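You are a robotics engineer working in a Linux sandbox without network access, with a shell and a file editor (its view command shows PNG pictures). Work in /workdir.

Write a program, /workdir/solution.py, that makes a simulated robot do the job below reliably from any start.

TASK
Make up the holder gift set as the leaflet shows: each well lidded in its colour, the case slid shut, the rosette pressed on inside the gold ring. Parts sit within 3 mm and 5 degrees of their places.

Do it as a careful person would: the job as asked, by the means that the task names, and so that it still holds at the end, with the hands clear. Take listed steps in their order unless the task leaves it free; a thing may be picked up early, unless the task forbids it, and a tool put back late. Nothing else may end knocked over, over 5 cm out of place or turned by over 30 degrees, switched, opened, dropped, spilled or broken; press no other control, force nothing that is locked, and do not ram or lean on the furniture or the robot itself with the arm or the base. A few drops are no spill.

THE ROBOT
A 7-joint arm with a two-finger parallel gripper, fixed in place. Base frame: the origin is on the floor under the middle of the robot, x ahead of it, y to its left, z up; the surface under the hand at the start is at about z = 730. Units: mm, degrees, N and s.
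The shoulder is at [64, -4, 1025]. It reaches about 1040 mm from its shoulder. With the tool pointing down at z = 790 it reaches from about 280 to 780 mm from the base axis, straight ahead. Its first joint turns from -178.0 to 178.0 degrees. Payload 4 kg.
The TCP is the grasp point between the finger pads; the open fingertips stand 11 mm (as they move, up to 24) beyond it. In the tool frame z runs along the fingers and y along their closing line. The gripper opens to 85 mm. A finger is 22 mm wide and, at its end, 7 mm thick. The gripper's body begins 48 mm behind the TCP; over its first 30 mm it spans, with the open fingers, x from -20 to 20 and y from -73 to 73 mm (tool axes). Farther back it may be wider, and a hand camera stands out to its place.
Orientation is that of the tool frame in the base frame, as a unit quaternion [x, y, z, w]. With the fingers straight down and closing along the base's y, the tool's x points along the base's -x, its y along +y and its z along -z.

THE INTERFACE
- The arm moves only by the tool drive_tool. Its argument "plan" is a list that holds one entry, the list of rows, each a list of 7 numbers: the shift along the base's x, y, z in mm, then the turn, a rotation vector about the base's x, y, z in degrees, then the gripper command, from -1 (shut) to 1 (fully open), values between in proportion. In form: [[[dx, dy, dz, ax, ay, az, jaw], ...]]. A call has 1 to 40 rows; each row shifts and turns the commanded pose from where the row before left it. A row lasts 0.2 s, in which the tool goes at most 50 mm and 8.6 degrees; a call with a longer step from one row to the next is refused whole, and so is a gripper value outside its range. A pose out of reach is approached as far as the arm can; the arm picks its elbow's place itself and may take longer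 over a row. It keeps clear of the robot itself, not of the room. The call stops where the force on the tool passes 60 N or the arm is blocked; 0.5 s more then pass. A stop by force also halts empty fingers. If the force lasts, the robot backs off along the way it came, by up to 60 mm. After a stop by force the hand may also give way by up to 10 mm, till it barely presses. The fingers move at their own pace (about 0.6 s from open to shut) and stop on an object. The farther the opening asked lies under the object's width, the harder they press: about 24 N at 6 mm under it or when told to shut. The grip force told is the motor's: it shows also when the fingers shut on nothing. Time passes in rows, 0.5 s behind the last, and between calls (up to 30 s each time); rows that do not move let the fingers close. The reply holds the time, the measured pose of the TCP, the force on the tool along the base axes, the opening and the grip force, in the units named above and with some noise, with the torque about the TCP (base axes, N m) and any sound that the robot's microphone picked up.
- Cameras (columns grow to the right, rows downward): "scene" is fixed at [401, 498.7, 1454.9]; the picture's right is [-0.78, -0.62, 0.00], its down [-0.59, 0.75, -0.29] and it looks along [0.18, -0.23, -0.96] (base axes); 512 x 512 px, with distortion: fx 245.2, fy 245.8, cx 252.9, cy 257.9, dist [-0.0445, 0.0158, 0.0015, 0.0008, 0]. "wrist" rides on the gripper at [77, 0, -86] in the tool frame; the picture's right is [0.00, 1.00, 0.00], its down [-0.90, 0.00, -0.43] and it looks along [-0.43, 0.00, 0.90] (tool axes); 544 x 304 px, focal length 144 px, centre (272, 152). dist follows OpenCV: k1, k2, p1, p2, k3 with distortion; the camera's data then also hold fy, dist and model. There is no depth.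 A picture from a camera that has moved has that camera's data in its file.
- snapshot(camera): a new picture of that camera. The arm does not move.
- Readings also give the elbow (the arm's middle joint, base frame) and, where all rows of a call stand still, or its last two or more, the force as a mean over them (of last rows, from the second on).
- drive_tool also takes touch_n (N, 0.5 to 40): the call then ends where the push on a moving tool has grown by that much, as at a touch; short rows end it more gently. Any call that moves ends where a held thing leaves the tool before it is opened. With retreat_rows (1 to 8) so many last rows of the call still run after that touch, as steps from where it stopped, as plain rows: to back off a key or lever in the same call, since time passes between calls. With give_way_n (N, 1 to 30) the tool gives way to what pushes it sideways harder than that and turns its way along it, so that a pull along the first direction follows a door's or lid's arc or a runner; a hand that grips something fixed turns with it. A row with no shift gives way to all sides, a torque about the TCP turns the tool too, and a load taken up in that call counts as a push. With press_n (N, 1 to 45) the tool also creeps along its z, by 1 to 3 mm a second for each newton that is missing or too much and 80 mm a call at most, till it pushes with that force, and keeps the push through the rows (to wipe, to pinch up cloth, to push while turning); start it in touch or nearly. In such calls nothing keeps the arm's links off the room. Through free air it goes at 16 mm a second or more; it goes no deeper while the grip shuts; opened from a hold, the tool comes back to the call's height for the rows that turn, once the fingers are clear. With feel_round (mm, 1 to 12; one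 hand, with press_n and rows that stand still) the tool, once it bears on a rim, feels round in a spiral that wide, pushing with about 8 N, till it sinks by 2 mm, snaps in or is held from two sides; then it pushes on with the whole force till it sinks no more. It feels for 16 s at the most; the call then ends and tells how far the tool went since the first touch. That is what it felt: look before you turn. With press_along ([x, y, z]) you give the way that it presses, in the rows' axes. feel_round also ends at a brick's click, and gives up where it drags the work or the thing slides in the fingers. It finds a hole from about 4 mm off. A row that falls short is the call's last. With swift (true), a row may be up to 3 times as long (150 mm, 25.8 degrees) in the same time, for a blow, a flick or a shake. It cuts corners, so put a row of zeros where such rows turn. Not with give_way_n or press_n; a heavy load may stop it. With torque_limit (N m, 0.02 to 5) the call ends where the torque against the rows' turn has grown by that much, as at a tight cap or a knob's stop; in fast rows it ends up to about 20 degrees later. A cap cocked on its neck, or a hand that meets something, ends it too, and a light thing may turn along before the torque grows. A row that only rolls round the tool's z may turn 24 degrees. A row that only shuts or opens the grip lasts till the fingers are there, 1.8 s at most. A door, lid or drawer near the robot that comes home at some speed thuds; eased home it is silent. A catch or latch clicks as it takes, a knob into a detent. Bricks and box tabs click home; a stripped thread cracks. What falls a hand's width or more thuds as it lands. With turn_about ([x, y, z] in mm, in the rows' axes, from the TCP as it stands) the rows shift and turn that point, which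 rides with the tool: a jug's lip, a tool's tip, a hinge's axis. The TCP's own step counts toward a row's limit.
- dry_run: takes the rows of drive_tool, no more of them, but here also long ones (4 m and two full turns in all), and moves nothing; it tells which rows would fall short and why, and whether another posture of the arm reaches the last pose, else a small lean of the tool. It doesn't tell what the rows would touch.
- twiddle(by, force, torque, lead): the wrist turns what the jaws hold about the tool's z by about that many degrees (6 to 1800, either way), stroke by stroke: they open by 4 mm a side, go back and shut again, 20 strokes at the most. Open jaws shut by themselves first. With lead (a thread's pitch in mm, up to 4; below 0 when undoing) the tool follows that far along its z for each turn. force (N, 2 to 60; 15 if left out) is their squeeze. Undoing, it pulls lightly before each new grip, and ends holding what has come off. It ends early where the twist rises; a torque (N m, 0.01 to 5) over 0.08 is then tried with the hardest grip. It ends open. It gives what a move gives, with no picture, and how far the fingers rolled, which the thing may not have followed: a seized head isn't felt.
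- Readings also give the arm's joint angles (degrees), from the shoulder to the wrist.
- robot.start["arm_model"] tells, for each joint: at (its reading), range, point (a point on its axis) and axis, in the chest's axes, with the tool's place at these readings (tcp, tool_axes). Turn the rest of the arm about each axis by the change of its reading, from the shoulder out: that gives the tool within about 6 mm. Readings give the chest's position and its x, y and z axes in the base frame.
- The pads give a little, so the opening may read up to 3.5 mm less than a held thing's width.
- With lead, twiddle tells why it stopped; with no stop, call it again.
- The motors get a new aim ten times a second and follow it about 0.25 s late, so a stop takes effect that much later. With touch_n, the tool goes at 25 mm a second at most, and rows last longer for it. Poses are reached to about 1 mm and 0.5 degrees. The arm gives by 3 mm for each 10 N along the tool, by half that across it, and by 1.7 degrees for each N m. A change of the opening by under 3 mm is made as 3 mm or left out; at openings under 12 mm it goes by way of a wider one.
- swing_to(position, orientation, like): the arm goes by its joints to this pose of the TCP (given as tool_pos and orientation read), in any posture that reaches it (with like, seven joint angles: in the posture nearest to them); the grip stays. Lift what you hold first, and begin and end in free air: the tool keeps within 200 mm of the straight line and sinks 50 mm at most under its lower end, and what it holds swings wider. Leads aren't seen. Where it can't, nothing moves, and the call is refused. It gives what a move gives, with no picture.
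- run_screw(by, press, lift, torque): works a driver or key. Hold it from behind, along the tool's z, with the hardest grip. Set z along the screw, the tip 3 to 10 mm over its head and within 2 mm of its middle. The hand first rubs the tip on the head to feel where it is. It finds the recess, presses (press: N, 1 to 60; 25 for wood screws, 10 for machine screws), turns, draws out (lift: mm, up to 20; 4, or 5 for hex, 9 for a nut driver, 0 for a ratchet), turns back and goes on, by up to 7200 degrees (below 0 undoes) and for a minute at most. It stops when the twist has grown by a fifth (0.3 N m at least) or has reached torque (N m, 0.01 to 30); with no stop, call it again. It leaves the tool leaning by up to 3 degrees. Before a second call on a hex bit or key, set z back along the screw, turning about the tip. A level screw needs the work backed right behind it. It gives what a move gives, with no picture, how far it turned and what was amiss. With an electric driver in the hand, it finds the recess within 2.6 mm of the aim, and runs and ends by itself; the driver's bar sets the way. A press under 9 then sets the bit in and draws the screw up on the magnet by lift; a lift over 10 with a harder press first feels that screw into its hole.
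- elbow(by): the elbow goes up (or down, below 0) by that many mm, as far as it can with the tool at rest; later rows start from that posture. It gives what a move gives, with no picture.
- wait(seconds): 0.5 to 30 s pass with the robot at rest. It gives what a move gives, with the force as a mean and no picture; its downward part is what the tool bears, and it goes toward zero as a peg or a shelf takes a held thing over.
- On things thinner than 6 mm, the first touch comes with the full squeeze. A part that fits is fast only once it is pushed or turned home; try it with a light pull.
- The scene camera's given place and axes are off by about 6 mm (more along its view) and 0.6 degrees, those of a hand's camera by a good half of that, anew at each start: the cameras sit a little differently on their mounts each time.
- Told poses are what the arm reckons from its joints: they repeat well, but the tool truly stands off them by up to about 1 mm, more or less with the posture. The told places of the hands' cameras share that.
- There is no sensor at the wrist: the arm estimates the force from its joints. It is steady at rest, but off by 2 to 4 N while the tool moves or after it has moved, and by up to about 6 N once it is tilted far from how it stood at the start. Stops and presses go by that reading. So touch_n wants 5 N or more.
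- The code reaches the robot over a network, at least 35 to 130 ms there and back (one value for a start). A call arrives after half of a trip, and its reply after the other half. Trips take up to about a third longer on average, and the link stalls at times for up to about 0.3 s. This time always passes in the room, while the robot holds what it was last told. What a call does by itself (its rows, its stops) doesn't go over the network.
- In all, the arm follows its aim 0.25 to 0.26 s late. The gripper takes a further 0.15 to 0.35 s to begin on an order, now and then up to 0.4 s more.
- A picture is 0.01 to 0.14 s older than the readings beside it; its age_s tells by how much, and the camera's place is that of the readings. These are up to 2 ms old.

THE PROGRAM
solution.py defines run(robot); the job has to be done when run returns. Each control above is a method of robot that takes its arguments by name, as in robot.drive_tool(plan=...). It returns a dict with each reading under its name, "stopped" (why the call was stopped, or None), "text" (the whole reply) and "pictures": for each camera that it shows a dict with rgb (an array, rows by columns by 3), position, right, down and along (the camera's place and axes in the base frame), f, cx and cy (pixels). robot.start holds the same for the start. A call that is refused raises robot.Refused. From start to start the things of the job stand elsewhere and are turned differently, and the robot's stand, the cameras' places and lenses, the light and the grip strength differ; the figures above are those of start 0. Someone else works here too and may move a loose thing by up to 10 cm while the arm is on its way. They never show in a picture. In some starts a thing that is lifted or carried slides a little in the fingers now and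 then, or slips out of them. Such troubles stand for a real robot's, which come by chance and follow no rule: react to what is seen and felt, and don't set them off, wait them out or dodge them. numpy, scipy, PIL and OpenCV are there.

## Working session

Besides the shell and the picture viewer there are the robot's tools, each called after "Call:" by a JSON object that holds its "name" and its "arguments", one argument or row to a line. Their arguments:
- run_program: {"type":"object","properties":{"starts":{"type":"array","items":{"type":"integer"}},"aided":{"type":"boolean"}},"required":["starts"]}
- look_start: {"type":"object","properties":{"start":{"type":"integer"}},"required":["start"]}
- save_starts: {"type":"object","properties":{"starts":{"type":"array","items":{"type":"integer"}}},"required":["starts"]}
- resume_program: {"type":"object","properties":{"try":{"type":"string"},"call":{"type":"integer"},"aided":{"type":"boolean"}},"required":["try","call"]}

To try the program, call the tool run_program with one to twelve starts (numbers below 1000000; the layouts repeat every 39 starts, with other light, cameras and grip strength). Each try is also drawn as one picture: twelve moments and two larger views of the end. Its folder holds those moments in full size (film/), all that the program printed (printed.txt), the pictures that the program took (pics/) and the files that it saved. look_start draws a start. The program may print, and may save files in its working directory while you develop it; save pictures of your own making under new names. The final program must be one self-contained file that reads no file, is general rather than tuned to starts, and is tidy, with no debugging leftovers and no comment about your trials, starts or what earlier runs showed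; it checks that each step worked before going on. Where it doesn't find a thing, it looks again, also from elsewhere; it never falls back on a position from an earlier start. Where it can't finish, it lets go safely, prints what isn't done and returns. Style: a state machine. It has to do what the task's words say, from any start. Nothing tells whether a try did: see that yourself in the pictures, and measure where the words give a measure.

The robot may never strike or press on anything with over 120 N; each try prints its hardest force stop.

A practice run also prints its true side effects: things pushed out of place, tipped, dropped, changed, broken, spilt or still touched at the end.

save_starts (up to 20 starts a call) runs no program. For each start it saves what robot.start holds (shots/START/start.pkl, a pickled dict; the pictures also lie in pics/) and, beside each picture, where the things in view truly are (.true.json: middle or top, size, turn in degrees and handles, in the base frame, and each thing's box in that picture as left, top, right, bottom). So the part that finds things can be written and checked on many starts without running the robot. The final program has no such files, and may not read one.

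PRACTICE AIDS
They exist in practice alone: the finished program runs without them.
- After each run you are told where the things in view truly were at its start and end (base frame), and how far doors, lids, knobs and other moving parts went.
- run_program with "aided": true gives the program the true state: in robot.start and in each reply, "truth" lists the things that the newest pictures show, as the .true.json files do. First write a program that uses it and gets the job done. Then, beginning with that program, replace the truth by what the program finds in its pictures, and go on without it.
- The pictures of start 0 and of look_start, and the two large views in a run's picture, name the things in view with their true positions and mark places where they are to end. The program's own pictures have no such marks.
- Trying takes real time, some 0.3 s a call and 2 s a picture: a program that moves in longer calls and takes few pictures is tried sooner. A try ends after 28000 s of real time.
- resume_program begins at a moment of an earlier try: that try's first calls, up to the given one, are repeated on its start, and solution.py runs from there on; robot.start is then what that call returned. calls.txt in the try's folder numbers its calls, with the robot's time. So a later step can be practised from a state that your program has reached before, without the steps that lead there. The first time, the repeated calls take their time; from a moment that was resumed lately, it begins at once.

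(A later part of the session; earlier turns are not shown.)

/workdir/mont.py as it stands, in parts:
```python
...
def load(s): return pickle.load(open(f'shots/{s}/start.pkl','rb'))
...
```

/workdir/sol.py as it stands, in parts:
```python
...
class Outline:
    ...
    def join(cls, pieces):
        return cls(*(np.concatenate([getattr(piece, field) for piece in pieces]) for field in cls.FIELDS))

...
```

```bash
cd /workdir && sed -n 600,822p src/h_job.py
```

```text
    def shut(self):
        """With the jaws open around the lip, push the cover home."""
        arm, case = self.arm, self.bench.case.pose
        way = case.inverse()((arm.pose @ self.hold.inverse()).p)[0]
        if arm.shift(case.R @ (X * -way), 5, touch_n=10):
            arm.shift(case.R @ (X * -14), 1.5, touch_n=10)
        note("  home", case.inverse()((arm.pose @ self.hold.inverse()).p), arm.force)  # DEV
        arm.shift(case.R @ (X * 5))
        self.rise(30)
        return self.check_top

    def reach_lip(self):
        """Bring the open jaws down around the lip of a cover that isn't quite home."""
        self.step.attempt()
        home = self.bench.case.pose @ SHUT
        _, self.hold = plan_take(self.target, self.bench.solids(self.target), lambda hold: strain(home @ hold))
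        if self.hold is None:
            raise GiveUp("the cover's lip is out of reach")
        hand = self.target.pose.shifted(Z * 2) @ self.hold
        self.arm.set_jaws(HANDLES[COVER].release)
        self.travel(within_reach(hand @ Pose(Z * -36)))
        return self.shut if self.arm.move(hand, step=6, touch_n=7) else self.check_top

    def check_top(self):
        """Look from above whether the cover is home and, at the last step, whether the rosette is in the ring."""
        case, sliding = self.bench.case, self.steps[-2]
        self.arm.set_jaws(60)
        view = self.look_from(0, 0, 210)
        home = self.case_shift([view], Thing(COVER, case.pose @ SHUT).solids) @ case.pose @ SHUT
        cover = match_fretwork(view, Thing(COVER, home @ Pose(X * 60)), 70)
        cover = match_fretwork(view, refine(cover, [view], (4, 1, 1, 0.3, 0.3, 0.5), (4, 3, 2, 2), case.solids), 0)
        off = home.inverse() @ cover.pose
        note("  result", cover.score, off.p, turn_of(off.R), *truth(cover))  # DEV
        sliding.result = None
        if cover.score < 0.4 or np.abs(off.p[1:]).max() > 3:
            return self.choose
        self.bench.loose = [thing for thing in self.bench.loose if thing.kind is not COVER]
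        if off.p[0] > 1:
            self.target = cover
            return self.reach_lip
        sliding.result = cover
        return self.choose if self.step is sliding else self.judge_rosette(view)

    # ---- states: the rosette

    def herd(self):
        """Push the rosette one stretch nearer to the table's edge, or go on to take it there."""
        arm, bench = self.arm, self.bench
        arm.set_jaws(60)
        view = self.look_at(self.target.pose.p, 190)
        if self.sight_target(view) > 30:
            return self.choose
        along, inset, _ = bench.edge.inverse()(self.target.pose.p)
        if inset < 130:
            edge = refine(Thing(EDGE, bench.edge @ Pose(X * along)), [view], (0, 5, 0, 0, 0, 1), (5, 4, 3, 2), self.target.solids)
            note("  edge", edge.score, *describe(bench.edge @ Pose(X * along), bench.edge @ Pose(X * along), edge.pose))  # DEV
            bench.edge = edge.pose if edge.score > 0.5 else bench.edge
            along, inset, _ = bench.edge.inverse()(self.target.pose.p)
        note("  inset", inset)  # DEV
        if inset < INSET + 3:
            self.target.pose = bench.edge @ flat(along, inset + 2, 0)       # the outer pad is to touch first
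            self.hold = self.plan(self.target)[1]
            if self.hold:
                return self.pinch
        stuck = self.pushed_from is not None and gap(self.pushed_from, self.target.pose.p) < 2
        self.pushed_from = self.target.pose.p
        hands = plan_herding(self.target, bench, bench.solids(self.target), stuck)
        if hands is None:
            raise GiveUp("the rosette can't be brought to the table's edge")
        self.shove(*hands)
        return self.choose

    def shove(self, start, end):
        """Push the target along with the parted fingertips.  False if something was in the way."""
        arm = self.arm
        way = (end.p - start.p) / gap(end.p, start.p)
        note("  push", self.bench.frame.R.T @ (end.p - start.p), "tip", 180 - start.tilt)  # DEV
        arm.set_jaws(FORK)
        self.travel(within_reach(start.shifted(Z * 32)), start.p[2] + 75)
        through = arm.move(start, step=5, touch_n=5)
        if through:
            through = arm.shift(end.p - arm.aim.p, min(6, gap(end.p, start.p) / 6), touch_n=PUSH_FORCE)
            note("  pushed", self.bench.frame.R.T @ (arm.pose.p - end.p), self.bench.frame.R.T @ arm.force)  # DEV
            self.target.pose = flat(*(arm.pose(Z * fingertip(FORK)) + way * FORK_LEAD)[:2], self.target.pose.p[2])
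            arm.shift(way * -5)
        self.rise(30)
        return through

    def bite(self):
        """Shut the jaws on the rosette.  It is easily crushed, so each bite goes only a little deeper than the last."""
        arm, width = self.arm, self.handle.width
        for asked in np.arange(width + 5, width - 3, -0.4):
            arm.grip(asked + 3.2)
            arm.grip(asked)
            note("  squeeze", float(asked), arm.opening, arm.squeeze)  # DEV
            if arm.squeeze > 0.4 and arm.mean_squeeze() > 0.8:
                return True
        return False

    def clings(self):
        """Draw the fingers up and apart, and look whether the sticky rosette has come along with one of them."""
        cover = self.step.base.result
        self.rise(22)
        self.arm.grip(72)
        spot = rosette_on_cover(self.look(), cover)
        note("  clings?", spot, *ring_truth())  # DEV
        return spot is None or gap(cover.pose(spot), self.target.pose.p) > 8

    def pinch(self):
        """Take the overhanging rosette."""
        arm, handle = self.arm, self.handle
        hand = self.target.pose @ self.hold
        arm.set_jaws(handle.gape)
        self.travel(hand @ Pose(Z * -36), TABLE + 90)
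        self.ease(hand @ Pose(Z * -30))
        if arm.move(hand, step=4, touch_n=5) and self.bite():
            self.hold = self.target.pose.inverse() @ arm.pose
            self.bench.forget(self.target)
            self.laden = True
            return self.stick
        arm.grip(handle.gape)
        self.go(hand @ Pose(Z * -40), step=8)
        return self.choose

    def stick(self):
        """Bring the rosette over the ring, and let it go as its rim meets the cover."""
        arm, cover = self.arm, self.step.base.result
        self.rise(14)
        self.go(arm.aim.shifted(self.bench.frame.R[:, 1] * 50), step=15)
        _, goal = plan_put(ROSETTE, self.hold, self.goals(), self.bench.solids())
        self.travel(goal.shifted(Z * 20) @ self.hold, TABLE + 115)
        view = self.look(1)
        blockers = self.bench.case.solids + Thing(ROSETTE, view.hand @ self.hold.inverse()).solids
        seen = refine(cover, [view], (2, 2, 0.7, 0.3, 0.3, 0.4), (3, 2, 2), blockers)
        note("  over", seen.score, *describe(cover.pose, cover.pose, seen.pose), *truth(Thing(ROSETTE, view.hand @ self.hold.inverse())))  # DEV
        hand = (goal @ self.hold).shifted((seen.pose.p - cover.pose.p) * (1, 1, 0) * (seen.score > 0.4))
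        self.ease(hand.shifted(Z * 4))
        arm.move(hand, step=1.5, touch_n=5)
        note("  touch", arm.pose.p - hand.p, arm.force)  # DEV
        self.target, self.laden, self.pressed = Thing(ROSETTE, cover.pose), False, False
        return self.release

    def release(self):
        """Open the jaws.  While the rim sticks to a pad, work it off: roll it along the pad, bite anew and rub."""
        arm, hand = self.arm, self.arm.aim
        arm.grip(self.handle.release)
        for _ in range(8):
            if not self.clings():
                break
            arm.grip(self.handle.release)
            arm.move(hand, hand @ Pose(X * 8), hand, step=4, touch_n=7)
            self.bite()
            self.lower(4, 5)
            arm.grip(self.handle.release)
            arm.move(arm.aim @ Pose(X * 4), arm.aim, step=2)
        return self.check_top

    def judge_rosette(self, view):
        """The state that the rosette's place on the cover calls for."""
        cover = self.step.base.result
        spot = rosette_on_cover(view, cover)
        if spot is None:
            return self.choose
        self.target = Thing(ROSETTE, cover.pose @ Pose(spot))
        miss = np.linalg.norm(spot)
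        note("  ring", spot, self.pressed, *truth(self.target), *ring_truth())  # DEV
        if miss > (2.6 if self.pressed else 2.1) and self.nudges < MAX_TRIES:
            return self.nudge
        if not self.pressed:
            return self.press
        if miss > 3:
            raise GiveUp("the rosette is off the ring's middle")
        self.step.result = self.target
        return self.choose

    def nudge(self):
        """Centre the rosette.  Only a long stroke gets it loose: so first across the cover, which can't slide that way, then back."""
        arm, ring = self.arm, self.step.base.result.pose
        x, y, _ = ring.inverse()(self.target.pose.p)
        self.nudges += 1
        self.pressed = False
        arm.set_jaws(CAGE)
        way = ring([(x, y, 0), (x, np.copysign(11, -y), 0), (0, 0, 0)])
        for start, end in zip(way, way[1:]):
            hands = plan_sweep(start, end, self.bench.solids())
            if hands is None:
                raise GiveUp("the rosette lies where it can't be pushed into the ring")
            self.travel(hands[0].shifted(Z * 26), hands[0].p[2] + 26)
            through = arm.move(hands[0], step=5, touch_n=5) and arm.shift(hands[1].p - arm.aim.p, 4, touch_n=PUSH_FORCE)
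            note("  swept", through, ring.R.T @ (arm.pose.p - hands[1].p), ring.R.T @ arm.force, *ring_truth())  # DEV
            if through:
                arm.move(hands[2])
            self.rise(26)
            if not through:
                break
        return self.check_top

    def press(self):
        """Press the rosette on.  If it comes up with a fingertip, dab it down until it stays, and press anew."""
        arm = self.arm
        axes = arm.pose.R
        top = Pose(self.target.pose(Z * ROSETTE_SIZE[1]) + Z * 11 * abs(axes[2, 0]) - axes[:, 2] * fingertip(0), axes)
        self.step.attempt()
        arm.set_jaws(0)
        self.travel(top.shifted(Z * 15), TABLE + 125)
        for force, rows in [(PRESS_FORCE, 20)] + [(8, 6)] * 10:
            self.ease(top.shifted(Z * 3))
            arm.press(force, rows)
            note("  pressed", arm.pose.p - top.p, arm.force)  # DEV
            self.pressed = arm.force[2] > 0.7 * PRESS_FORCE
            if not self.clings():
                break
            arm.grip(0)
        return self.check_top

    def finish(self):
        """Leave nothing in the fingers, and the hand well above the table."""
        if self.laden:
            self.arm.shift(Z * (TABLE - self.arm.pose.p[2]), 5, touch_n=6)
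            self.let_go()
        self.rise(max(0, TABLE + 220 - self.arm.pose.p[2]))
```

```bash
cd /workdir && cat dev.py | head -120; cat sm.py | head -40
```

```text
# ---- dev wrapper
import pickle as _pk
np.set_printoptions(suppress=True,precision=1,linewidth=200)
class _Rec:
    def __init__(s, r): s.r=r; s.start=r.start; s.Refused=r.Refused; s.log=[('start',{},r.start)]
    def __getattr__(s, n):
        def f(**kw):
            out=getattr(s.r,n)(**kw); s.log.append((n,kw,out))
            if out.get('stopped') and 'changed by as much' not in out['stopped']: note('   STOP',out['stopped'][:110])
            for l in out['text'].split('\n'):
                if l.startswith('sound') or 'heard' in l: note('   SOUND',l[:100])
            return out
        return f
_notes=[]
def note(*a):
    _notes.append(f"[{len(REC.log)-1+_OFFSET}] "+' '.join(f'{x:.2f}' if isinstance(x,float) else str(x) for x in a))
def describe(pivot, old, new):
    rel = pivot.inverse() @ new @ old.inverse() @ pivot
    return rel.p, turn_of(rel.R)
def truth(thing):
    key={'block':'block','cover':'sliding','rosette':'rosette','case':'case'}.get(thing.kind.name,'knobbed')
    mid={'block':(0,0,16.3),'cover':(4.6,0,5.5),'rosette':(0,0,10.5),'case':(0,0,36.5)}.get(thing.kind.name,(0,0,12.8))
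    c=thing.pose(mid); ts=[t for t in (REC.log[-1][2].get('truth') or []) if key in t['name']]
    if not ts: return ()
    t=min(ts,key=lambda t:np.linalg.norm(c-t['centre']))
    return 'ERR',turn(Z*45)@(c-t['centre']),'yaw %.1f'%wrap(thing.pose.yaw-t['yaw'],thing.kind.period or 1e-9),'tilt',t['tilt']
import io,base64,zlib,traceback
_G=globals(); _states={}; _OFFSET=0
_KINDS={k.name:k for k in [CASE,BLOCK,COVER,ROSETTE,LEAFLET,EDGE,*LIDS.values()]}
class _P(_pk.Pickler):
    def persistent_id(s,o):
        if isinstance(o,Kind): return 'K'+o.name
        if o is REC: return 'R'
        if isinstance(o,type) and _G.get(o.__name__) is o: return 'C'+o.__name__
class _U(_pk.Unpickler):
    def persistent_load(s,i): return _KINDS[i[1:]] if i[0]=='K' else REC if i=='R' else _G[i[1:]]
def checkpoint(job,state):
    note('==',state.__name__)
    f=io.BytesIO(); _P(f).dump({k:v for k,v in job.__dict__.items() if isinstance(v,Pose) or not callable(v)}); _states.setdefault(len(REC.log)-1+_OFFSET,[]).append((state.__name__,zlib.compress(f.getvalue())))
RESUME=None
def restore():
    job=Job(REC); job.__dict__.update(_U(io.BytesIO(zlib.decompress(base64.b64decode(RESUME[1])))).load()); return job
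def main(robot):
    job=Job(robot)
    if RESUME:
        job=restore(); job.find_case=getattr(job,RESUME[0])
    job.run()
def run(robot):
    global REC,_OFFSET
    REC=_Rec(robot)
    if RESUME: _OFFSET=RESUME[2]
    try: main(REC)
    finally:
        _pk.dump(REC.log,open('log.pkl','wb')); _pk.dump(_states,open('states.pkl','wb')); open('notes.txt','w').write('\n'.join(_notes)+'\n')
def ring_truth():
    t={x['name']:np.array(x['centre']) for x in REC.log[-1][2].get('truth') or []}
    if 'stick-on rosette' not in t or 'sliding fretwork lid' not in t: return ()
    return 'TRUE',(turn(Z*45)@(t['stick-on rosette']-t['sliding fretwork lid']))[:2]+(4.6,0)
import sys,glob,re,pickle,numpy as np
def vecs(l): return [np.array(v.split(),float) for v in re.findall(r'\[\s*(-?[\d.]+(?:\s+-?[\d.]+){2})\s*\]',l)]
for d in sorted(glob.glob(f'runs/{sys.argv[1]}*'),key=lambda d:int(d.split('start')[1])):
    lines=open(d+'/notes.txt').read().split('\n')
    states=[l.split()[-1] for l in lines if '== ' in l]
    print('#',d[5:],{s:states.count(s) for s in dict.fromkeys(states) if s in('hunt','recover','rest','mend','herd','nudge','right') or (s,states.count(s)) not in [('find_case',1),('calibrate',1),('survey',2),('grasp',10),('carry',10),('seat',9),('inspect',9),('insert',1),('slide',1),('shut',1),('pinch',1),('stick',1),('press',1),('check_top',3),('finish',1)] and s not in('choose','approach')}, open(d+'/printed.txt').read().replace('\n','; '))
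    for l in lines:
        v=vecs(l); show=False
        if re.search(r'STOP|LOST|lies|FELT|SOUND|entered False|!',l) and 'it sank' not in l: show=True
        elif re.search(r'\]   held ',l):
            sc=float(re.search(r' (\d\.\d\d) ',l)[1]); show=np.abs(v[0]).max()>2.5 or np.abs(v[1]).max()>2.5 or sc<0.35 or (len(v)>2 and np.abs(v[2]).max()>3)
        elif re.search(r'\]   (ring|pushed) ',l): show=' ring ' in l or np.abs(v[0]).max()>2.5
        elif ' result ' in l and len(v)>=2 and 'place' not in l: show=np.abs(v[0]).max()>2.3 or np.abs(v[1]).max()>3 or float(re.search(r' (\d\.\d\d) ',l)[1])<0.7
        elif ' grip ' in l: w=float(l.split()[2]); show=not(abs(w-45)<1 or abs(w-14.2)<1 or abs(w-11.8)<1)
        elif ' seen ' in l and len(v)>1: show=np.abs(v[1]).max()>3
        elif ' down ' in l: show=np.abs(v[0]).max()>2
        elif '] case [' in l: show=len(v)>0 and np.abs(v[-1]).max()>1.7
        if show: print('   ',re.sub(r'\s+',' ',l)[:150].replace('; the commanded pose is now the measured one',''))
    L=pickle.load(open(d+'/log.pkl','rb')); T=np.array([[1,-1],[1,1]])/2**.5
    for n,k,o in L[::-1]:
        t={x['name']:np.array(x['centre']) for x in o.get('truth') or []}
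        if 'stick-on rosette' in t and 'sliding fretwork lid' in t and 'presentation case' in t:
            print('    END rosette-ring',(T@(t['stick-on rosette']-t['sliding fretwork lid'])[:2]+(4.6,0)).round(1),'cover-case',(T@(t['sliding fretwork lid']-t['presentation case'])[:2]-(4.6,0)).round(1)); break
```

```bash
cd /workdir && cat > lg.py <<'E'
import sys,pickle,numpy as np
np.set_printoptions(suppress=True,precision=1,linewidth=220)
L=pickle.load(open(f'runs/{sys.argv[1]}/log.pkl','rb'))
for i in range(int(sys.argv[2]),min(len(L),int(sys.argv[3])+1)):
    n,k,o=L[i]
    kk={a:b for a,b in k.items() if a!='plan'}
    rows=np.array(k['plan'][0]) if 'plan' in k else None
    t={x['name']:x for x in o.get('truth') or []}
    r=t.get('stick-on rosette')
    print(i,n,kk,'' if rows is None else (len(rows),rows[:,:6].sum(0),round(rows[-1,6],2)),'| p',np.array(o.get('tool_pos',[])),'F',np.array(o.get('wrist_force',[])),'w',o.get('gripper_width'),o.get('grasp_force'),'J',np.array(o.get('joint angles',o.get('joint_angles',[]))).round(),(o.get('stopped') or '')[:90], '' if r is None else (r['centre'],r['tilt']))
E
python3 lg.py 091_start4043 296 312 | cut -c1-420
```

```text
296 drive_tool {} (1, array([-3.4, -5.6,  0.1,  0.1, -0. , -0.1]), np.float64(0.13)) | p [560.1 321.4 820.3] F [ 0.7 -0.7  1.2] w 48.4 0.1 J [  19.   54.  -30.   70. -153.  -63.   97.]  ([561.0, 323.0, 806.0], 0)
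297 drive_tool {} (6, array([ 0.,  0., 26.,  0.,  0., -0.]), np.float64(0.13)) | p [560.1 321.4 846.2] F [ 0.1 -1.2 -0.9] w 48.4 0.0 J [  18.   53.  -31.   68. -153.  -66.   98.]  ([561.0, 323.0, 806.0], 0)
298 drive_tool {} (16, array([-53.4, -55.6,   5.9,  -0. ,  -0. ,  77.4]), np.float64(0.41)) | p [506.2 265.7 851.8] F [ 0.4 -0.8  1.9] w 60.4 0.0 J [   4.   50.  -50.   86. -139.  -64.  163.]  ([561.0, 323.0, 806.0], 0)
299 snapshot {'camera': 'wrist'}  | p [] F [] w None None J []  ([561.0, 323.0, 806.0], 0)
300 drive_tool {} (7, array([54.7, 56.1,  4.6,  0. ,  0. ,  0.1]), np.float64(-1.0)) | p [560.9 321.5 857.1] F [ 0.1 -0.7  1.8] w 0.0 34.6 J [  12.   57.  -48.   67. -139.  -72.  167.]  ([561.0, 323.0, 806.0], 0)
301 drive_tool {} (5, array([  0.1,   0.1, -12.1,  -0. ,   0. ,   0. ]), np.float64(-1.0)) | p [560.9 321.7 845.5] F [-0.5 -0.4  2. ] w 0.0 34.7 J [  12.   58.  -48.   68. -138.  -71.  167.]  ([561.0, 323.0, 806.0], 0)
302 drive_tool {'press_n': 18.0, 'press_along': [0, 0, -1]} (20, array([0., 0., 0., 0., 0., 0.]), np.float64(-1.0)) | p [562.1 321.6 840.3] F [-1.4 -3.6 18.4] w 0.0 32.7 J [  12.   58.  -48.   68. -138.  -70.  166.]  ([561.0, 323.0, 806.0], 0)
303 drive_tool {} (5, array([ 0.,  0., 22.,  0.,  0.,  0.]), np.float64(-1.0)) | p [561.6 321.2 852.2] F [ 0.6 -1.7  0.8] w 0.0 34.6 J [  12.   58.  -49.   67. -138.  -72.  167.]  ([561.0, 323.0, 806.0], 0)
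304 swing_to {'position': [561.6, 321.2, 922.2], 'like': [32.63350284678518, 25.0, 0.0, 85.0, 0.0, 70.0, 0.0], 'orientation': [0.923784321538442, 0.38291060081084766, -0.0009997665817515606, -0.0009997665817515606]}  | p [561.7 320.5 922.6] F [-0.4 -2.6  0.9] w 0.0 34.3 J [ 39.  45.  14.  63. -10.  74.  19.]  ([562.0, 318.0, 805.0], 2)
305 drive_tool {} (10, array([  0.4,   1.1, -60.3,   0.1,  -0.6,  -0.1]), np.float64(-1.0)) | p [561.6 321.8 862.1] F [-0.1  0.   1.9] w 0.0 34.1 J [ 39.  48.  13.  68. -10.  65.  19.]  ([562.0, 318.0, 805.0], 2)
306 drive_tool {} (4, array([0., 0., 0., 0., 0., 0.]), np.float64(0.69)) | p [561.6 321.7 862.2] F [-0.1  0.   1.9] w 72.0 0.0 J [ 39.  48.  13.  68. -10.  65.  19.]  ([562.0, 318.0, 805.0], 2)
307 snapshot {'camera': 'wrist'}  | p [] F [] w None None J []  ([562.0, 318.0, 805.0], 2)
308 drive_tool {} (7, array([-55.2, -55.8,  -9.9,   0. ,   0.4,   0.2]), np.float64(0.41)) | p [506.4 266.  852. ] F [ 0.4 -1.3  1.4] w 60.0 0.0 J [ 38.  40.  12.  88. -10.  54.  22.]  ([562.0, 318.0, 805.0], 2)
309 snapshot {'camera': 'wrist'}  | p [] F [] w None None J []  ([562.0, 318.0, 805.0], 2)
310 drive_tool {} (8, array([137.6, -30. ,   8. ,  -0.1,   0. ,  -0.1]), np.float64(-0.44)) | p [644.3 236.7 860.1] F [ 0.4 -0.6  2.3] w 24.0 0.1 J [ 27.  53.  13.  58. -11.  70.  30.]  ([562.0, 318.0, 805.0], 2)
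311 drive_tool {'touch_n': 7} (8, array([ -0.1,  -0.2, -36. ,  -0.1,   0. ,  -0. ]), np.float64(-0.44)) | p [643.8 235.8 823.9] F [-0.4 -1.2  1.7] w 24.0 0.0 J [ 27.  55.  12.  60. -11.  65.  30.]  ([562.0, 318.0, 805.0], 2)
312 drive_tool {'touch_n': 10} (1, array([-1.6,  1.6,  0. ,  0. ,  0. ,  0. ]), np.float64(-0.44)) | p [642.3 237.3 824.1] F [-0.3 -1.6  1.4] w 24.0 0.1 J [ 27.  55.  12.  61. -11.  65.  30.]  ([562.0, 318.0, 805.0], 2)
```

```bash
cd /workdir && sed -n 80,158p src/h_job.py; cat src/c_arm.py
```

```text
    # ---- moving and looking

    def look(self, margin=4):
        picture = self.robot.snapshot(camera="wrist")["pictures"]["wrist"]
        return View(picture, self.eye, self.arm.opening, margin)

    def check_grip(self):
        arm = self.arm
        if self.laden and (arm.opening < self.handle.width - 5 or arm.squeeze < 0.5 and arm.mean_squeeze() < 0.25):
            self.laden = False
            raise Lost

    def go(self, *goals, **options):
        """A move through free air, which has to end at the last goal with the load still in the fingers."""
        for _ in range(3):
            arrived = self.arm.move(*goals, **options)
            self.check_grip()
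            if arrived:
                return
            if self.arm.flipped:
                self.arm.unwind(within_reach(self.arm.pose.shifted(Z * 70)))
            goals = goals[int(np.argmin([np.linalg.norm(goal.p - self.arm.pose.p) for goal in goals])):]
        raise GiveUp("the arm is blocked")

    def rise(self, height):
        self.go(within_reach(self.arm.aim.shifted(Z * height)), step=max(8.0, height / 5))

    def travel(self, goal, height=TRAVEL):
        """Up, across and down; from and to the back of the table by way of the case's line."""
        def lifted(pose):
            return within_reach(pose.shifted(Z * max(height - pose.p[2], 0)))

        def drawn_in(pose, limit):
            return pose.shifted(-frame.R[:, 1] * max(frame.inverse()(pose.p)[1] - limit, 0))

        frame, ends = self.bench.frame, [lifted(self.arm.aim), lifted(goal)]
        between = [drawn_in(end, 20) for end in ends] if gap(ends[0].p, ends[1].p) > 80 else []
        way = [ends[0], *between, ends[1]]
        way = [pose for pose, last in zip(way, [self.arm.aim] + way) if np.abs(pose.p - last.p).max() > 2 or pose.yaw != last.yaw]
        self.go(*way, goal)

    def ferry(self, goal):
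        """Carry the long cover to a pose; it turns about its middle, over the open table."""
        start = self.arm.aim @ self.hold.inverse()
        clearing = self.bench.case.pose(X * 270) - self.bench.frame.R[:, 1] * 150
        way = [flat(*spot[:2], FERRY, yaw) for spot, yaw in ((clearing, start.yaw), (clearing, goal.yaw), (goal.p, goal.yaw))]
        self.go(*(within_reach(pose @ self.hold) for pose in [*way, goal]), step=22, about=self.hold.inverse().p)

    def look_from(self, x, y, height, pitch=0.0):
        """A picture with the camera over a spot of the bench."""
        frame = self.bench.frame
        self.travel(camera_over(frame((x, y, height)), frame.yaw + 90, pitch))
        return self.look()

    def look_at(self, point, height, pitch=0.0):
        """A picture from as nearly above the point as the arm and the leaflets allow."""
        x, y, _ = self.bench.frame.inverse()(point)
        for back in range(0, 200, 25):
            hand = camera_over(self.bench.frame((x, max(y, -170) - back, height)), self.bench.frame.yaw + 90, pitch)
            if crowding(hand, FULL_OPENING, self.solids()) == 0:
                break
        self.travel(hand, min(TRAVEL, hand.p[2]))
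        return self.look()

    def ease(self, hand):
        self.go(hand, step=6, spin=2)

    def lower(self, depth, force=7):
        """Down until the hand or its load bears on something."""
        self.arm.shift(Z * -depth, 1.0, touch_n=force)

    def let_go(self):
        self.laden = False
        self.arm.grip(self.handle.release)
        self.rise(28)

    # ---- what is known


# ---------------------------------------------------------------- arm

class Arm:
    """Moves the hand.  `pose` is where it last read; `aim` is the commanded pose, from which rows count."""

    def __init__(self, robot):
        self.robot = robot
        self.jaw = 1.0
        self.note(robot.start)

    def note(self, reply):
        self.aim = self.pose = Pose(reply["tool_pos"], Rotation.from_quat(reply["orientation"]).as_matrix())
        self.opening, self.squeeze = reply["gripper_width"], reply["grasp_force"]
        self.force = np.array(reply["wrist_force"])
        self.flipped = abs(reply["joint angles"][4]) > FLIPPED
        return not reply["stopped"]

    def drive(self, rows, **options):
        """Rows of shift and turn.  False if the arm was stopped."""
        aim = self.aim
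        for row in rows:
            aim = Pose(aim.p + row[:3], turn(row[3:]) @ aim.R)
        done = self.note(self.robot.drive_tool(plan=[[[*map(float, row), self.jaw] for row in rows]], **options))
        miss = aim.inverse() @ self.pose
        if done and "press_n" not in options and np.linalg.norm(miss.p) < 2.5:
            self.aim = aim.nudged(0.3 * np.r_[miss.p, turn_of(miss.R)])
        return done

    def follow(self, poses, **options):
        """One row to each pose.  False if the arm was stopped or fell short."""
        for first in range(0, len(poses), 40):
            batch = poses[first:first + 40]
            rows = [[*(b.p - a.p), *turn_of(b.R @ a.R.T)] for a, b in zip([self.aim] + batch, batch)]
            if not self.drive(rows, **options):
                return False
            miss = self.pose.inverse() @ batch[-1]
            if np.linalg.norm(miss.p) > 9 or np.linalg.norm(turn_of(miss.R)) > 4:
                return False
        return True

    @staticmethod
    def path(start, goal, step, spin, about):
        """Poses from start to goal, along which the point `about` of the tool frame goes straight.

        The hand rolls the way that its last joint allows, and a level load stays level.
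        """
        yaws = [bearing(pose.p) + roll_of(pose) for pose in (start, goal)]
        first, last = (turn(Z * -pose.yaw) @ pose.R for pose in (start, goal))
        tipping = turn_of(last @ first.T)
        inner = min(INNER_RADIUS, gap(start.p, SHOULDER), gap(goal.p, SHOULDER)) if gap(start.p, goal.p) > 250 else 0

        def at(share):
            axes = turn(Z * np.interp(share, (0, 1), yaws)) @ turn(share * tipping) @ first
            p = start(about) + share * (goal(about) - start(about)) - axes @ about
            p[:2] = SHOULDER[:2] + (p - SHOULDER)[:2] * max(1, inner / gap(p, SHOULDER))
            return within_reach(Pose(p, axes))

        shares = np.linspace(0, 1, 21)
        poses = [at(share) for share in shares]
        effort = np.cumsum([0] + [max(np.linalg.norm(b.p - a.p) / step, np.linalg.norm(turn_of(b.R @ a.R.T)) / spin, 1e-6)
                                  for a, b in zip(poses, poses[1:])])
        count = int(np.ceil(effort[-1]))
        levels = np.cumsum([0.35] + [1] * count + [0.35] if count > 2 else [1] * count)
        return [at(share) for share in np.interp(levels / levels[-1] * effort[-1], effort, shares)]

    def move(self, *goals, step=36.0, spin=7.0, about=np.zeros(3), **options):
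        poses, start = [], self.aim
        for goal in goals:
            poses += self.path(start, goal, step, spin, about)
            start = goal
        return self.follow(poses, **options)

    def shift(self, vector, step=20.0, **options):
        """A straight move without any turn."""
        count = int(np.clip(np.ceil(np.linalg.norm(vector) / step), 1, 40))
        return self.drive([[*np.divide(vector, count), 0, 0, 0]] * count, **options)

    def set_jaws(self, opening):
        """The opening that the next rows ask for."""
        self.jaw = float(np.clip(2 * opening / FULL_OPENING - 1, -1, 1))

    def grip(self, opening):
        self.set_jaws(opening)
        return self.drive(np.zeros((4, 6)))

    def mean_squeeze(self):
        readings = [self.squeeze] + [self.robot.wait(seconds=0.5)["grasp_force"] for _ in range(3)]
        return float(np.mean(readings))

    def press(self, force, rows, **options):
        """Push straight down with a steady force."""
        return self.drive(np.zeros((rows, 6)), press_n=force, press_along=[0, 0, -1], **options)

    def stir(self, radius, force):
        """Push down lightly while going round a small circle."""
        spots = [np.zeros(3)] + [turn(Z * angle) @ (X * radius) for angle in range(0, 361, 45)] + [np.zeros(3)] * 2
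        return self.drive([[*step, 0, 0, 0] for step in np.diff(spots, axis=0)], press_n=force, press_along=[0, 0, -1])

    def unwind(self, goal):
        """Go to a pose with the elbow up and the wrist's joints near the middle of their ranges."""
        posture = [bearing(goal.p), 25.0, 0.0, 85.0, 0.0, 70.0, 0.0]
        try:
            self.note(self.robot.swing_to(position=goal.p.tolist(), like=posture,
                                          orientation=Rotation.from_matrix(goal.R).as_quat().tolist()))
        except self.robot.Refused:
            self.move(goal)
```

```bash
cd /workdir && cat > fl.py <<'E'
import sys,pickle,glob,numpy as np,re
np.set_printoptions(suppress=True,precision=0,linewidth=220)
for d in sorted(sum((glob.glob(f'runs/{r}_start*') for r in sys.argv[1:]),[])):
    try: L=pickle.load(open(d+'/log.pkl','rb'))
    except Exception as e: continue
    st={}
    for l in open(d+'/notes.txt'):
        m=re.match(r'\[(\d+)\] == (\w+)',l)
        if m: st[int(m[1])]=m[2]
    cur=None;was=False;out=[]
    for i,(n,k,o) in enumerate(L):
        if 'joint angles' in o:
            J=np.array(o['joint angles']); f=abs(J[4])>100
            if f!=was: out.append(f"{'ON' if f else 'off'}@{i}:{cur} {J} p{np.array(o['tool_pos'])}")
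            was=f
            if n=='swing_to': out.append(f'swing@{i}:{cur} z{o["tool_pos"][2]}')
        cur=st.get(i,cur)
    print(d[5:],' | '.join(out))
E
ls runs | tail -60 | tr '\n' ' '; python3 fl.py 07? 080 084 085 086 087 088 089 090 091 | cut -c1-700
```

```text
075_start23 076_start23 077_start23 078_start23 079_start23 080_start29 080_start30 080_start31 080_start32 080_start33 080_start34 080_start36 080_start37 080_start38 081_start100 081_start101 081_start102 082_start2001 082_start2002 082_start2003 082_start2004 082_start2005 082_start2006 082_start2007 082_start2008 082_start2009 082_start2010 083_start3003 083_start3004 083_start3005 083_start3006 083_start3007 083_start3008 083_start3009 083_start3010 083_start3011 083_start3012 083_start3013 083_start3014 084_start3010 085_start3004 085_start3010 085_start3011 086_start3004 087_start3004 088_start3004 089_start3010 090_start3004 091_start4032 091_start4033 091_start4034 091_start4035 091_start4036 091_start4037 091_start4038 091_start4039 091_start4040 091_start4041 091_start4042 091_start4043 070_start20 
071_start25 
072_start23 
073_start23 
074_start20 
075_start23 
076_start23 
077_start23 
078_start23 
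079_start23 
080_start29 swing@2:find_case z1024.9
080_start30 swing@2:find_case z1024.8 | ON@275:pinch [ 75.  40. -26. 142. 111.  32. -69.] p[108. 325. 753.] | off@294:stick [ 30.  50.   4.  67.  -1.  70. -72.] p[565. 256. 843.]
080_start31 swing@2:find_case z1024.9 | ON@297:pinch [ 40.  49. -47. 134. 105.  42. -37.] p[216. 351. 753.] | off@317:stick [ 37.  47. -45. 125.  94.  38. -20.] p[253. 386. 767.]
080_start32 swing@2:find_case z1024.9 | ON@288:pinch [ 71.  39. -12. 130. 102.  18. -44.] p[183. 385. 753.] | off@309:stick [ 73.  36.  -9. 130.  93.  16. -36.] p[183. 386. 767.]
080_start33 swing@2:find_case z1024.8
080_start34 swing@2:find_case z1024.4 | swing@4:find_case z1025.2 | ON@251:check_top [  48.   59.   58.   68.  132.  -77. -129.] p[612. 231. 852.] | off@269:pinch [  95.   88.  111.  144.   90. -103. -175.] p[299. 249. 788.]
080_start36 swing@2:find_case z1025.3
080_start37 swing@2:find_case z1025.4 | ON@284:pinch [ 37.  37. -39. 138. 103.  29. -32.] p[240. 312. 787.] | off@311:stick [ 37.  42. -34. 128.  98.  27. -20.] p[284. 354. 766.]
080_start38 swing@2:find_case z1025.4 | ON@246:pinch [ 90.  38. -11. 138. 106.  22. -69.] p[ 86. 342. 754.] | off@265:stick [ 93.  35.  -8. 138.  99.  20. -62.] p[ 85. 342. 767.]
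085_start3004 swing@2:find_case z1025.2 | ON@243:pinch [ 48.  38. -45. 142. 100.  37. -44.] p[169. 313. 788.] | off@263:stick [ 28.  56. -14.  56.  13.  76. -85.] p[565. 324. 844.]
085_start3010 swing@2:find_case z1024.8 | ON@252:pinch [ 67.  41. -27. 136. 104.  30. -53.] p[144. 356. 754.] | off@279:stick [ 64.  39. -23. 129.  92.  25. -35.] p[178. 390. 768.]
085_start3011 swing@2:find_case z1025.4 | ON@278:pinch [ 34.  41. -46. 138. 102.  36. -31.] p[230. 320. 782.] | off@298:stick [ 33.  45. -43. 128.  98.  34. -20.] p[273. 361. 767.]
086_start3004 
087_start3004 
088_start3004 
090_start3004 
091_start4032 swing@2:find_case z1024.8 | ON@243:pinch [ 80.  30.  -6. 140. 101.  15. -50.] p[151. 331. 788.] | off@265:stick [ 33.  57.  11.  53.  -7.  77. -70.] p[599. 290. 843.]
091_start4033 swing@2:find_case z1025.0 | ON@249:pinch [ 64.  32. -23. 141. 103.  23. -49.] p[163. 318. 788.] | off@272:stick [ 34.  55.   2.  56.  -0.  75. -78.] p[565. 326. 844.]
091_start4034 swing@2:find_case z1025.1 | ON@261:pinch [ 50.  36. -40. 142. 102.  34. -46.] p[170. 312. 788.] | off@282:stick [ 22.  60.  -8.  46.   9.  81. -73.] p[635. 254. 843.]
091_start4035 swing@2:find_case z1025.6
091_start4036 swing@2:find_case z1024.7 | swing@4:find_case z1025.3 | ON@376:pinch [ 67.  30. -17. 143. 110.  20. -54.] p[170. 310. 787.] | off@396:stick [ 33.  57.  10.  53.  -7.  77. -70.] p[598. 289. 843.]
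091_start4037 swing@2:find_case z1025.2
091_start4038 swing@2:find_case z1025.4 | ON@260:pinch [ 88.  38. -11. 139. 111.  22. -72.] p[ 96. 336. 754.] | off@285:stick [ 90.  35.   1. 134.  97.  12. -50.] p[131. 371. 767.]
091_start4039 swing@2:find_case z1025.2
091_start4040 swing@2:find_case z1025.2
091_start4041 swing@2:find_case z1025.1
091_start4042 swing@2:find_case z1025.2
091_start4043 swing@2:find_case z1025.2 | ON@244:herd [ 109.   43.   17.  127. -103.  -29.   20.] p[213. 384. 788.] | off@254:pinch [ 53.  39. -45. 138. -85. -38. 137.] p[148. 336. 788.] | ON@272:stick [  23.   58.  -27.   56. -156.  -78.   89.] p[565. 325. 843.] | off@304:press [ 39.  45.  14.  63. -10.  74.  19.] p[562. 320. 923.] | swing@304:press z922.6
```

```bash
cd /workdir && cat src/a_head.py | sed -n 1,140p; sed -n 50,82p src/h_job.py; sed -n 228,300p src/h_job.py
```

```text
"""Make up the holder gift set: blocks into the case, a lid on each well, cover slid shut, rosette on.

The program is a state machine (see Job).  Everything is located with the hand camera, by fitting
edge models of the parts to its pictures.  Units: mm, degrees, N.
"""
import functools
import itertools

import cv2
import numpy as np
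from scipy.spatial.transform import Rotation

X, Y, Z = np.eye(3)

# Robot
SHOULDER = np.array([60.0, 0.0, 1025.0])
WRIST_TO_TCP = 309.5
FOLD, REACH = 255.0, 716.0    # how near to the shoulder and how far from it the wrist centre may be
INNER_RADIUS = 330.0          # paths keep this far from the first joint's axis
MAX_ROLL = 150.0              # of the hand from the arm's heading, to stay within the last joint's range
FLIPPED = 135.0               # of the fifth joint: the wrist has passed its stretched position and turned over
FULL_OPENING = 85.0
TABLE = 730.0

# The set.  The case's x points to its open end; the cover's x points to its lip, from the middle of the gold ring.
CASE_SIZE = (122.0, 65.1, 73.0)           # half length, half width, height
SILL, FELT, FLOOR = 61.6, 12.0, 6.3       # heights of the open end's wall, the insert and the pockets' floor
POCKETS = (-70.1, 0.0, 70.1)
BLOCK_SIZE = (46.0, 22.5, 32.6)
WELL, WELL_RADIUS = 21.5, 19.5            # a well's axis from the block's middle, and its radius
PLUG, DISC, KNOB = 6.5, 9.5, 25.6         # heights on a knobbed lid
COVER_ENDS, PLATE = (-112.5, 121.7), 4.0
LIP = (110.1, 53.7, 15.1)                 # inner face, half length, height
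ROSETTE_SIZE = (19.75, 21.0)              # middle to a side of its eight-sided foot, height

class Job:
    """The state machine.  Each state is a method that does its work and returns the next state."""

    def __init__(self, robot):
        self.robot, self.arm, self.eye = robot, Arm(robot), Eye()
        self.steps = leaflet_steps()
        self.bench = self.step = self.target = self.goal = None
        self.handle = self.hold = None          # how the part is held, and the hand's pose in its frame
        self.laden = self.pressed = False
        self.mishaps = []             # where parts have fallen or been laid down askew
        self.tried = []               # hand poses with which a fallen part could not be taken
        self.sweeps = iter((0, -30, 30, -60, 60, -90, 90))
        self.blocked = []             # directions in which a part could not be hauled
        self.pushed_from = None       # where the rosette lay before the last push on the table
        self.nudges = 0

    def run(self):
        state = self.find_case
        while state:
            checkpoint(self, state)  # DEV
            try:
                state = state()
            except Lost:
                state = self.recover
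            except (GiveUp, self.robot.Refused) as trouble:
                print("Stopped:", trouble)
                state = None if state == self.finish else self.finish
        for step in self.steps:
            if not step.result:
                print("Not done:", step.name)

    # ---- moving and looking


    # ---- states: getting to know the table

    def find_case(self):
        arm = self.arm
        self.rise(max(0, 1040 - arm.pose.p[2]))
        middle = float(np.clip(bearing(np.array(self.robot.start["tool_pos"])), 25, 45))
        for sweep in self.sweeps:
            arm.unwind(Pose(SHOULDER + turn(Z * (middle + sweep)) @ (470, 0, 0), hand_axes(middle + sweep, 15)))
            view = self.look()
            case = find_case(view)
            if case:
                self.eye.grey = view.grey
                self.bench = Bench(case)
                return self.calibrate
        raise GiveUp("the case is not to be seen")

    def calibrate(self):
        frame, views = self.bench.frame, []
        for spot, yaw, pitch in (((0, -70, 190), 90, 20), ((-40, -50, 140), 10, 0), ((50, -70, 150), 170, 0), ((0, -40, 125), 90, 12)):
            self.travel(within_reach(frame @ Pose(spot, hand_axes(yaw, pitch))), TABLE + 125)
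            views.append(self.look())
        case, mount = max((calibrate(self.bench.case.turned(yaw), views) for yaw in (0, 180)), key=lambda fit: fit[0].score)
        note("case", case.pose.p.round(2).tolist(), case.pose.yaw, case.score, mount.round(3).tolist(), *truth(case))  # DEV
        if case.score < 0.45:
            return self.find_case
        self.eye.mount, self.bench = mount, Bench(case)
        rim = case.pose([(x, y, CASE_SIZE[2]) for x in range(-110, 111, 10) for y in (-60, 60)])
        self.eye.case_hue = np.median(shades(views[0].colours(rim))[0])
        return self.survey

    def survey(self):
        self.arm.set_jaws(FULL_OPENING)
        views = [self.look_from(x, y, 370, 24) for x, y in LOOKOUTS[:3]]
        self.bench.chart(views)
        for view in views:
            self.bench.update(view, view.camera.p, 330, self.wanted())
        note("edge", self.bench.frame.inverse()(self.bench.edge.p)[1], [(t.kind.name, *self.bench.frame.inverse()(t.pose.p)[:2].round().tolist()) for t in self.bench.loose + self.bench.leaflets])  # DEV
        return self.choose

    def choose(self):
        step = next((step for step in self.steps if not step.result), None)
        if step is None:
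            return self.finish
        fresh, self.step = step is not self.step, step
        if fresh and step.kind is COVER:
            return self.review
        step.attempt()
        self.handle = HANDLES[step.kind]
        things = [thing for thing in self.bench.loose if thing.kind is step.kind]
        if not things:
            return self.hunt
        if step.kind is ROSETTE:
            self.target = max(things, key=lambda thing: thing.score)
            return self.herd
        self.target = min(things, key=lambda thing: self.plan(thing)[0])
        return self.approach

    def hunt(self):
        """Look for the missing part from one spot after another, the nearest first."""
        here = self.bench.frame.inverse()(self.arm.pose.p)
        self.arm.set_jaws(FULL_OPENING)
        for x, y in sorted(LOOKOUTS, key=lambda spot: gap(here[:2], np.array(spot))):
            view = self.look_from(x, y, 290, 20)
            if any(thing.kind is self.step.kind for thing in self.bench.update(view, view.camera.p, 280, [self.step.kind])):
                return self.choose
        for spot in self.mishaps[::-1] + [self.bench.frame((x, -110, 0)) for x in (0, -250, 250)] if self.step.kind in SKINS else ():
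            if self.find_stray(spot):
                return self.rescue
        raise GiveUp(f"no {self.step.kind.name} is to be seen")

    def recover(self):
        """The part has slipped out: see where it has come to lie."""
```

```bash
cd /workdir && sed -i 's/f=abs(J\[4\])>100/f=J[5]<0/; s/if n==.swing_to.: out/if n=="swing_to" and i>8: out/' fl.py && python3 fl.py 05? 06? 07? 080 084 085 086 087 088 089 090 091 | grep -E "ON|swing" | cut -c1-700; python3 fl.py 05? 06? 07? 080 085 091 | wc -l; python3 -c "
import pickle
L=pickle.load(open('runs/091_start4043/log.pkl','rb'))
for j in L[0][2]['arm_model']['joints'] if 'joints' in L[0][2]['arm_model'] else L[0][2]['arm_model']: print(j)"
```

```text
051_start14 ON@274:pinch [ 71.  30.   7. 139. -28.  -6. -82.] p[238. 314. 788.] | off@283:herd [ 55.  30.  -5. 113.   4.  38. -18.] p[264. 340. 832.] | ON@285:pinch [ 70.  30.   6. 140. -34.  -7. -77.] p[238. 313. 788.] | off@294:herd [ 57.  29.  -2. 113.   2.  38. -16.] p[264. 341. 833.] | ON@296:pinch [ 70.  30.   5. 139. -36.  -7. -75.] p[238. 314. 788.] | off@305:herd [ 59.  29.   0. 113.   0.  38. -14.] p[264. 341. 832.] | ON@307:pinch [ 70.  29.   5. 139. -38.  -7. -73.] p[235. 313. 788.] | off@316:herd [ 61.  29.   3. 113.  -4.  37. -11.] p[264. 341. 832.] | ON@318:pinch [ 69.  29.   4. 140. -41.  -7. -70.] p[234. 311. 788.] | off@327:herd [ 60.  29.   2. 113.  -2.  38. -12.] p[264. 3
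056_start11 ON@371:pinch [ -7.  31. -19. 141.  12.  -5. -65.] p[382. 102. 788.] | off@389:stick [  7.  50. -25.  72.  15.  54. -53.] p[629. 245. 844.]
056_start14 ON@283:pinch [ 58.  29.   1. 141. -25.  -8. -77.] p[267. 287. 788.] | off@297:recover [ 53.  21.  -0. 110.   0.  49.  -9.] p[291. 313. 902.] | ON@301:pinch [ 54.  30.  -5. 141. -39. -11. -64.] p[265. 285. 787.] | off@333:recover [ 59.  21.   8. 110.  -4.  49.  -5.] p[293. 312. 902.] | ON@337:pinch [ 52.  30.  -7. 141. -45. -11. -58.] p[264. 284. 788.] | off@369:stick [ 36.  52.  23.  66. -30.  60. -32.] p[628. 314. 845.]
056_start18 ON@319:pinch [  86.   31.   19.  137.   39.   -4. -155.] p[214. 338. 788.] | off@342:stick [ 10.  56. -36.  64.  27.  59. -65.] p[629. 317. 844.]
056_start35 ON@198:haul [  1.  58.   4.  89.  -2. -12.  -3.] p[808. -33. 761.] | off@201:survey [-22.  51. -34.  50.   9.  68.  46.] p[762. -16. 988.] | ON@264:pinch [ 54.  29.  -1. 142. -22. -10. -78.] p[272. 275. 788.] | off@284:stick [ 23.  54.   3.  60. -10.  60. -40.] p[663. 280. 844.]
059_start1 ON@69:examine [-18.  30. -33. 136.  24. -12.  13.] p[460. 162. 850.] | off@71:examine [ 24.  27. -14. 118.  11.  16.  -0.] p[438. 284. 856.]
059_start2 ON@31:examine [ 34.  25.   0. 141.  17. -21.  -7.] p[394. 267. 849.] | off@33:examine [ 54.  28.   2. 114.   7.  18. -13.] p[374. 388. 856.] | ON@215:examine [ -4.  28. -30. 143.   2. -19.  24.] p[411. 204. 849.] | off@217:examine [ 57.  21.  12. 129. -18.  11.  15.] p[341. 306. 856.] | ON@225:rescue [ 10.  27. -21. 133. -38.  -0.  56.] p[405. 225. 832.] | off@230:lay [99. 68.  6. 64. 24. 90. 31.] p[158. 455. 780.]
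059_start3 ON@31:examine [ 41.  30.  -1. 124.  10. -10.  -7.] p[446. 354. 850.] | off@33:examine [ 55.  38.   2.  94.   5.  29. -13.] p[425. 476. 856.] | ON@119:examine [ 48.  36.   2. 109.   4.  -0.  -6.] p[476. 440. 850.] | off@121:examine [ 58.  48.   4.  73.   1.  39. -12.] p[455. 559. 856.] | ON@161:examine [ 43.  36.  -2. 112.  -1.  -3.   2.] p[482. 412. 849.] | off@163:examine [59. 46.  8. 78. -3. 37. -7.] p[461. 533. 856.] | ON@182:examine [ 36.  29.  -7. 129.  -5. -12.   9.] p[424. 340. 849.] | off@184:examine [ 68.  30.  16. 113. -12.  20.   0.] p[353. 411. 856.] | ON@224:examine [ 42.  35.  -2. 112. -18.  -2.  19.] p[483. 412. 850.] | off@226:examine [ 64.  46.  18.  78. -17.  38.
059_start4 ON@71:examine [ 75.  26.  33. 144.  28. -25. -33.] p[338. 309. 849.] | off@73:examine [ 62.  26.  -3. 119.  27.  18. -44.] p[294. 402. 856.] | ON@142:examine [ 37.  24.  -1. 144.  10. -23.  -3.] p[374. 272. 848.] | off@144:examine [ 65.  25.  11. 120.  -3.  15.  -9.] p[330. 374. 856.] | ON@214:examine [ 45.  24.  -2. 143.  -6. -22.   4.] p[346. 302. 849.] | off@216:examine [ 77.  29.  22. 114. -18.  19.   1.] p[323. 420. 856.]
061_start0 ON@49:examine [ 54.  31.   9. 122.  20.  -9. -24.] p[428. 390. 849.] | off@51:examine [ 55.  45.  -4.  75.   6.  51. -16.] p[408. 513. 865.] | ON@199:examine [ 34.  26.  -4. 137.   8. -18.  -0.] p[402. 291. 849.] | off@201:examine [53. 33.  0. 98.  2. 39. -9.] p[381. 412. 865.]
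061_start3 ON@31:examine [ 40.  29.  -1. 128.  10. -11.  -6.] p[432. 341. 849.] | off@33:examine [ 52.  40.  -2.  85.   4.  45. -12.] p[412. 462. 866.] | ON@119:examine [ 51.  35.   5. 113.  20.  -4. -23.] p[462. 426. 849.] | off@121:examine [ 54.  51.  -5.  62.   7.  58. -15.] p[441. 547. 865.]
061_start5 ON@31:examine [-17.  28. -30. 142.  27. -17.  11.] p[424. 152. 848.] | off@33:examine [ 21.  27. -23. 113.  17.  33.  -9.] p[404. 274. 865.] | ON@123:examine [ 57.  24.  17. 144.  21. -23. -20.] p[355. 294. 849.] | off@125:examine [ 51.  30. -10. 106.  13.  36. -24.] p[322. 402. 865.] | ON@138:lay [ 18.  34. -11. 133.   0.  -5.  19.] p[405. 208. 782.] | off@142:lay [ 16.  15. -14. 120.   5.  45.  12.] p[350. 154. 903.] | ON@252:examine [-17.  30. -38. 142.   2. -17.  31.] p[420. 176. 849.] | off@254:examine [ 43.  22.  -0. 119.  -0.  29.   2.] p[355. 280. 866.]
061_start6 ON@67:examine [ 60.  31.  15. 125.  27. -11. -33.] p[412. 387. 849.] | off@69:examine [ 55.  43.  -5.  78.   7.  49. -18.] p[392. 509. 865.] | ON@138:examine [ 42.  30.   0. 126.   7. -11.  -5.] p[436. 355. 849.] | off@140:examine [ 55.  41.   2.  82.   1.  47. -10.] p[416. 476. 865.] | ON@191:examine [ 15.  32. -20. 127.  -5. -11.  22.] p[475. 290. 849.] | off@193:examine [51. 39.  8. 87. -6. 45.  4.] p[455. 412. 866.] | ON@370:pinch [ 46.  31.  -3. 133. -43.  -4. -50.] p[329. 295. 788.] | off@394:stick [ 52.  38.   5. 122. -43.   3. -50.] p[374. 339. 767.]
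061_start7 ON@49:examine [ 28.  26.  -1. 137.  27. -19. -12.] p[428. 256. 849.] | off@51:examine [ 36.  34. -18.  99.  17.  40. -17.] p[408. 378. 865.] | ON@148:examine [-16.  38. -35. 119.   7.  -1.  31.] p[552. 179. 849.] | off@150:examine [ 24.  38. -12.  89.   7.  44.   8.] p[532. 301. 866.]
061_start8 ON@49:examine [ -7.  32. -29. 130.  12. -10.  18.] p[488. 208. 849.] | off@51:examine [ 30.  33. -12.  99.   9.  38.  -1.] p[459. 320. 866.] | ON@119:examine [-16.  36. -35. 125.   5.  -4.  32.] p[521. 180. 849.] | off@121:examine [28. 35. -8. 95.  4. 40.  8.] p[501. 302. 865.] | ON@129:rescue [ 23.  41.  -4. 111.   3. -15.  15.] p[617. 298. 837.] | off@134:lay [24. 38. -4. 99.  2.  1. 14.] p[658. 320. 900.] | ON@315:examine [-14.  35. -36. 128. -13.  -8.  46.] p[502. 198. 850.] | off@317:examine [40. 34.  5. 96. -6. 40. 14.] p[482. 319. 866.] | ON@336:examine [-22.  37. -39. 123. -26.  -3.  66.] p[530. 164. 849.] | off@338:examine [ 34.  26.   9. 112. -13.  33.  28.] p[447. 222. 
064_start23 ON@261:pinch [100.  40.  25. 129.  77.  -5. -24.] p[176. 396. 754.] | off@275:stick [ 88.  36.   9. 128.  78.   6. -23.] p[176. 396. 768.]
064_start26 ON@221:herd [ 97.  59.  48. 112.   3.  -4. -66.] p[448. 436. 789.] | off@226:herd [ 86.  40.  47. 106. -37.  51.  25.] p[313. 362. 832.]
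080_start29 ON@213:grasp [-28.  57. -34. 107.  74.  -6. -17.] p[640.  98. 763.] | off@215:carry [-42.  58. -62. 106.  67.  19.  -7.] p[640.  98. 853.] | ON@246:pinch [  63.   31.   10.  133.   47.   -3. -147.] p[298. 320. 788.] | off@263:stick [  55.   38.    1.  122.   45.    3. -144.] p[342. 363. 767.]
080_start32 ON@85:rest [ 73.  39.  13. 122.  -8.  -9. -10.] p[334. 445. 791.] | off@91:approach [ 66.  42.  13.  85. -11.  54.  -4.] p[342. 453. 843.]
080_start33 ON@269:pinch [-29.  41. -27. 137. -28.  -6.  -7.] p[406.  24. 754.] | off@288:stick [-17.  38. -21. 131. -32.   1. -11.] p[441.  59. 767.]
080_start34 ON@230:approach [ 16.  45.  44. 128.  78. -64. -31.] p[530.  54. 815.] | off@295:stick [ 12.  58. -29.  58.  24.  64. -81.] p[662. 281. 843.]
080_start36 ON@245:herd [ 67.  55.  14.  96.   6.  -9. -24.] p[464. 568. 759.] | off@248:herd [ 54.  51.  -4.  66.   4.  62. -13.] p[398. 503. 833.] | ON@266:pinch [ 69.  39.   6. 128. -30.  -4. -80.] p[271. 372. 753.] | off@289:stick [ 71.  39.  13. 119. -29.   6. -78.] p[306. 408. 767.]
091_start4035 ON@38:examine [ 39.  29.   2. 128.  23. -13. -17.] p[446. 329. 849.] | off@40:examine [ 46.  40.  -8.  85.   9.  46. -14.] p[426. 451. 865.] | ON@368:pinch [  86.   31.   19.  136.   46.   -3. -162.] p[216. 340. 788.] | off@386:stick [ 17.  54. -26.  63.  22.  60. -86.] p[627. 319. 843.]
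091_start4036 ON@214:examine [-13.  32. -30. 131.  26. -10.   9.] p[485. 178. 849.] | off@216:examine [ 20.  34. -24. 100.  19.  40.  -7.] p[466. 299. 865.]
091_start4040 ON@56:examine [ 81.  33.  27. 122.  35.  -8. -53.] p[356. 446. 849.] | off@58:examine [ 64.  46.  -4.  72.   8.  53. -25.] p[336. 568. 865.]
091_start4042 ON@257:pinch [ -4.  31. -18. 142.  13.  -6. -68.] p[373. 111. 788.] | off@285:stick [ 24.  45. -14.  80.  11.  49. -85.] p[557. 318. 843.]
091_start4043 ON@241:herd [ 91.  58.  42. 109.  16.  -2. -77.] p[448. 435. 758.] | off@304:press [ 39.  45.  14.  63. -10.  74.  19.] p[562. 320. 923.] | swing@304:press z922.6
99
at
range
point
axis
slides
tcp
tool_axes
```

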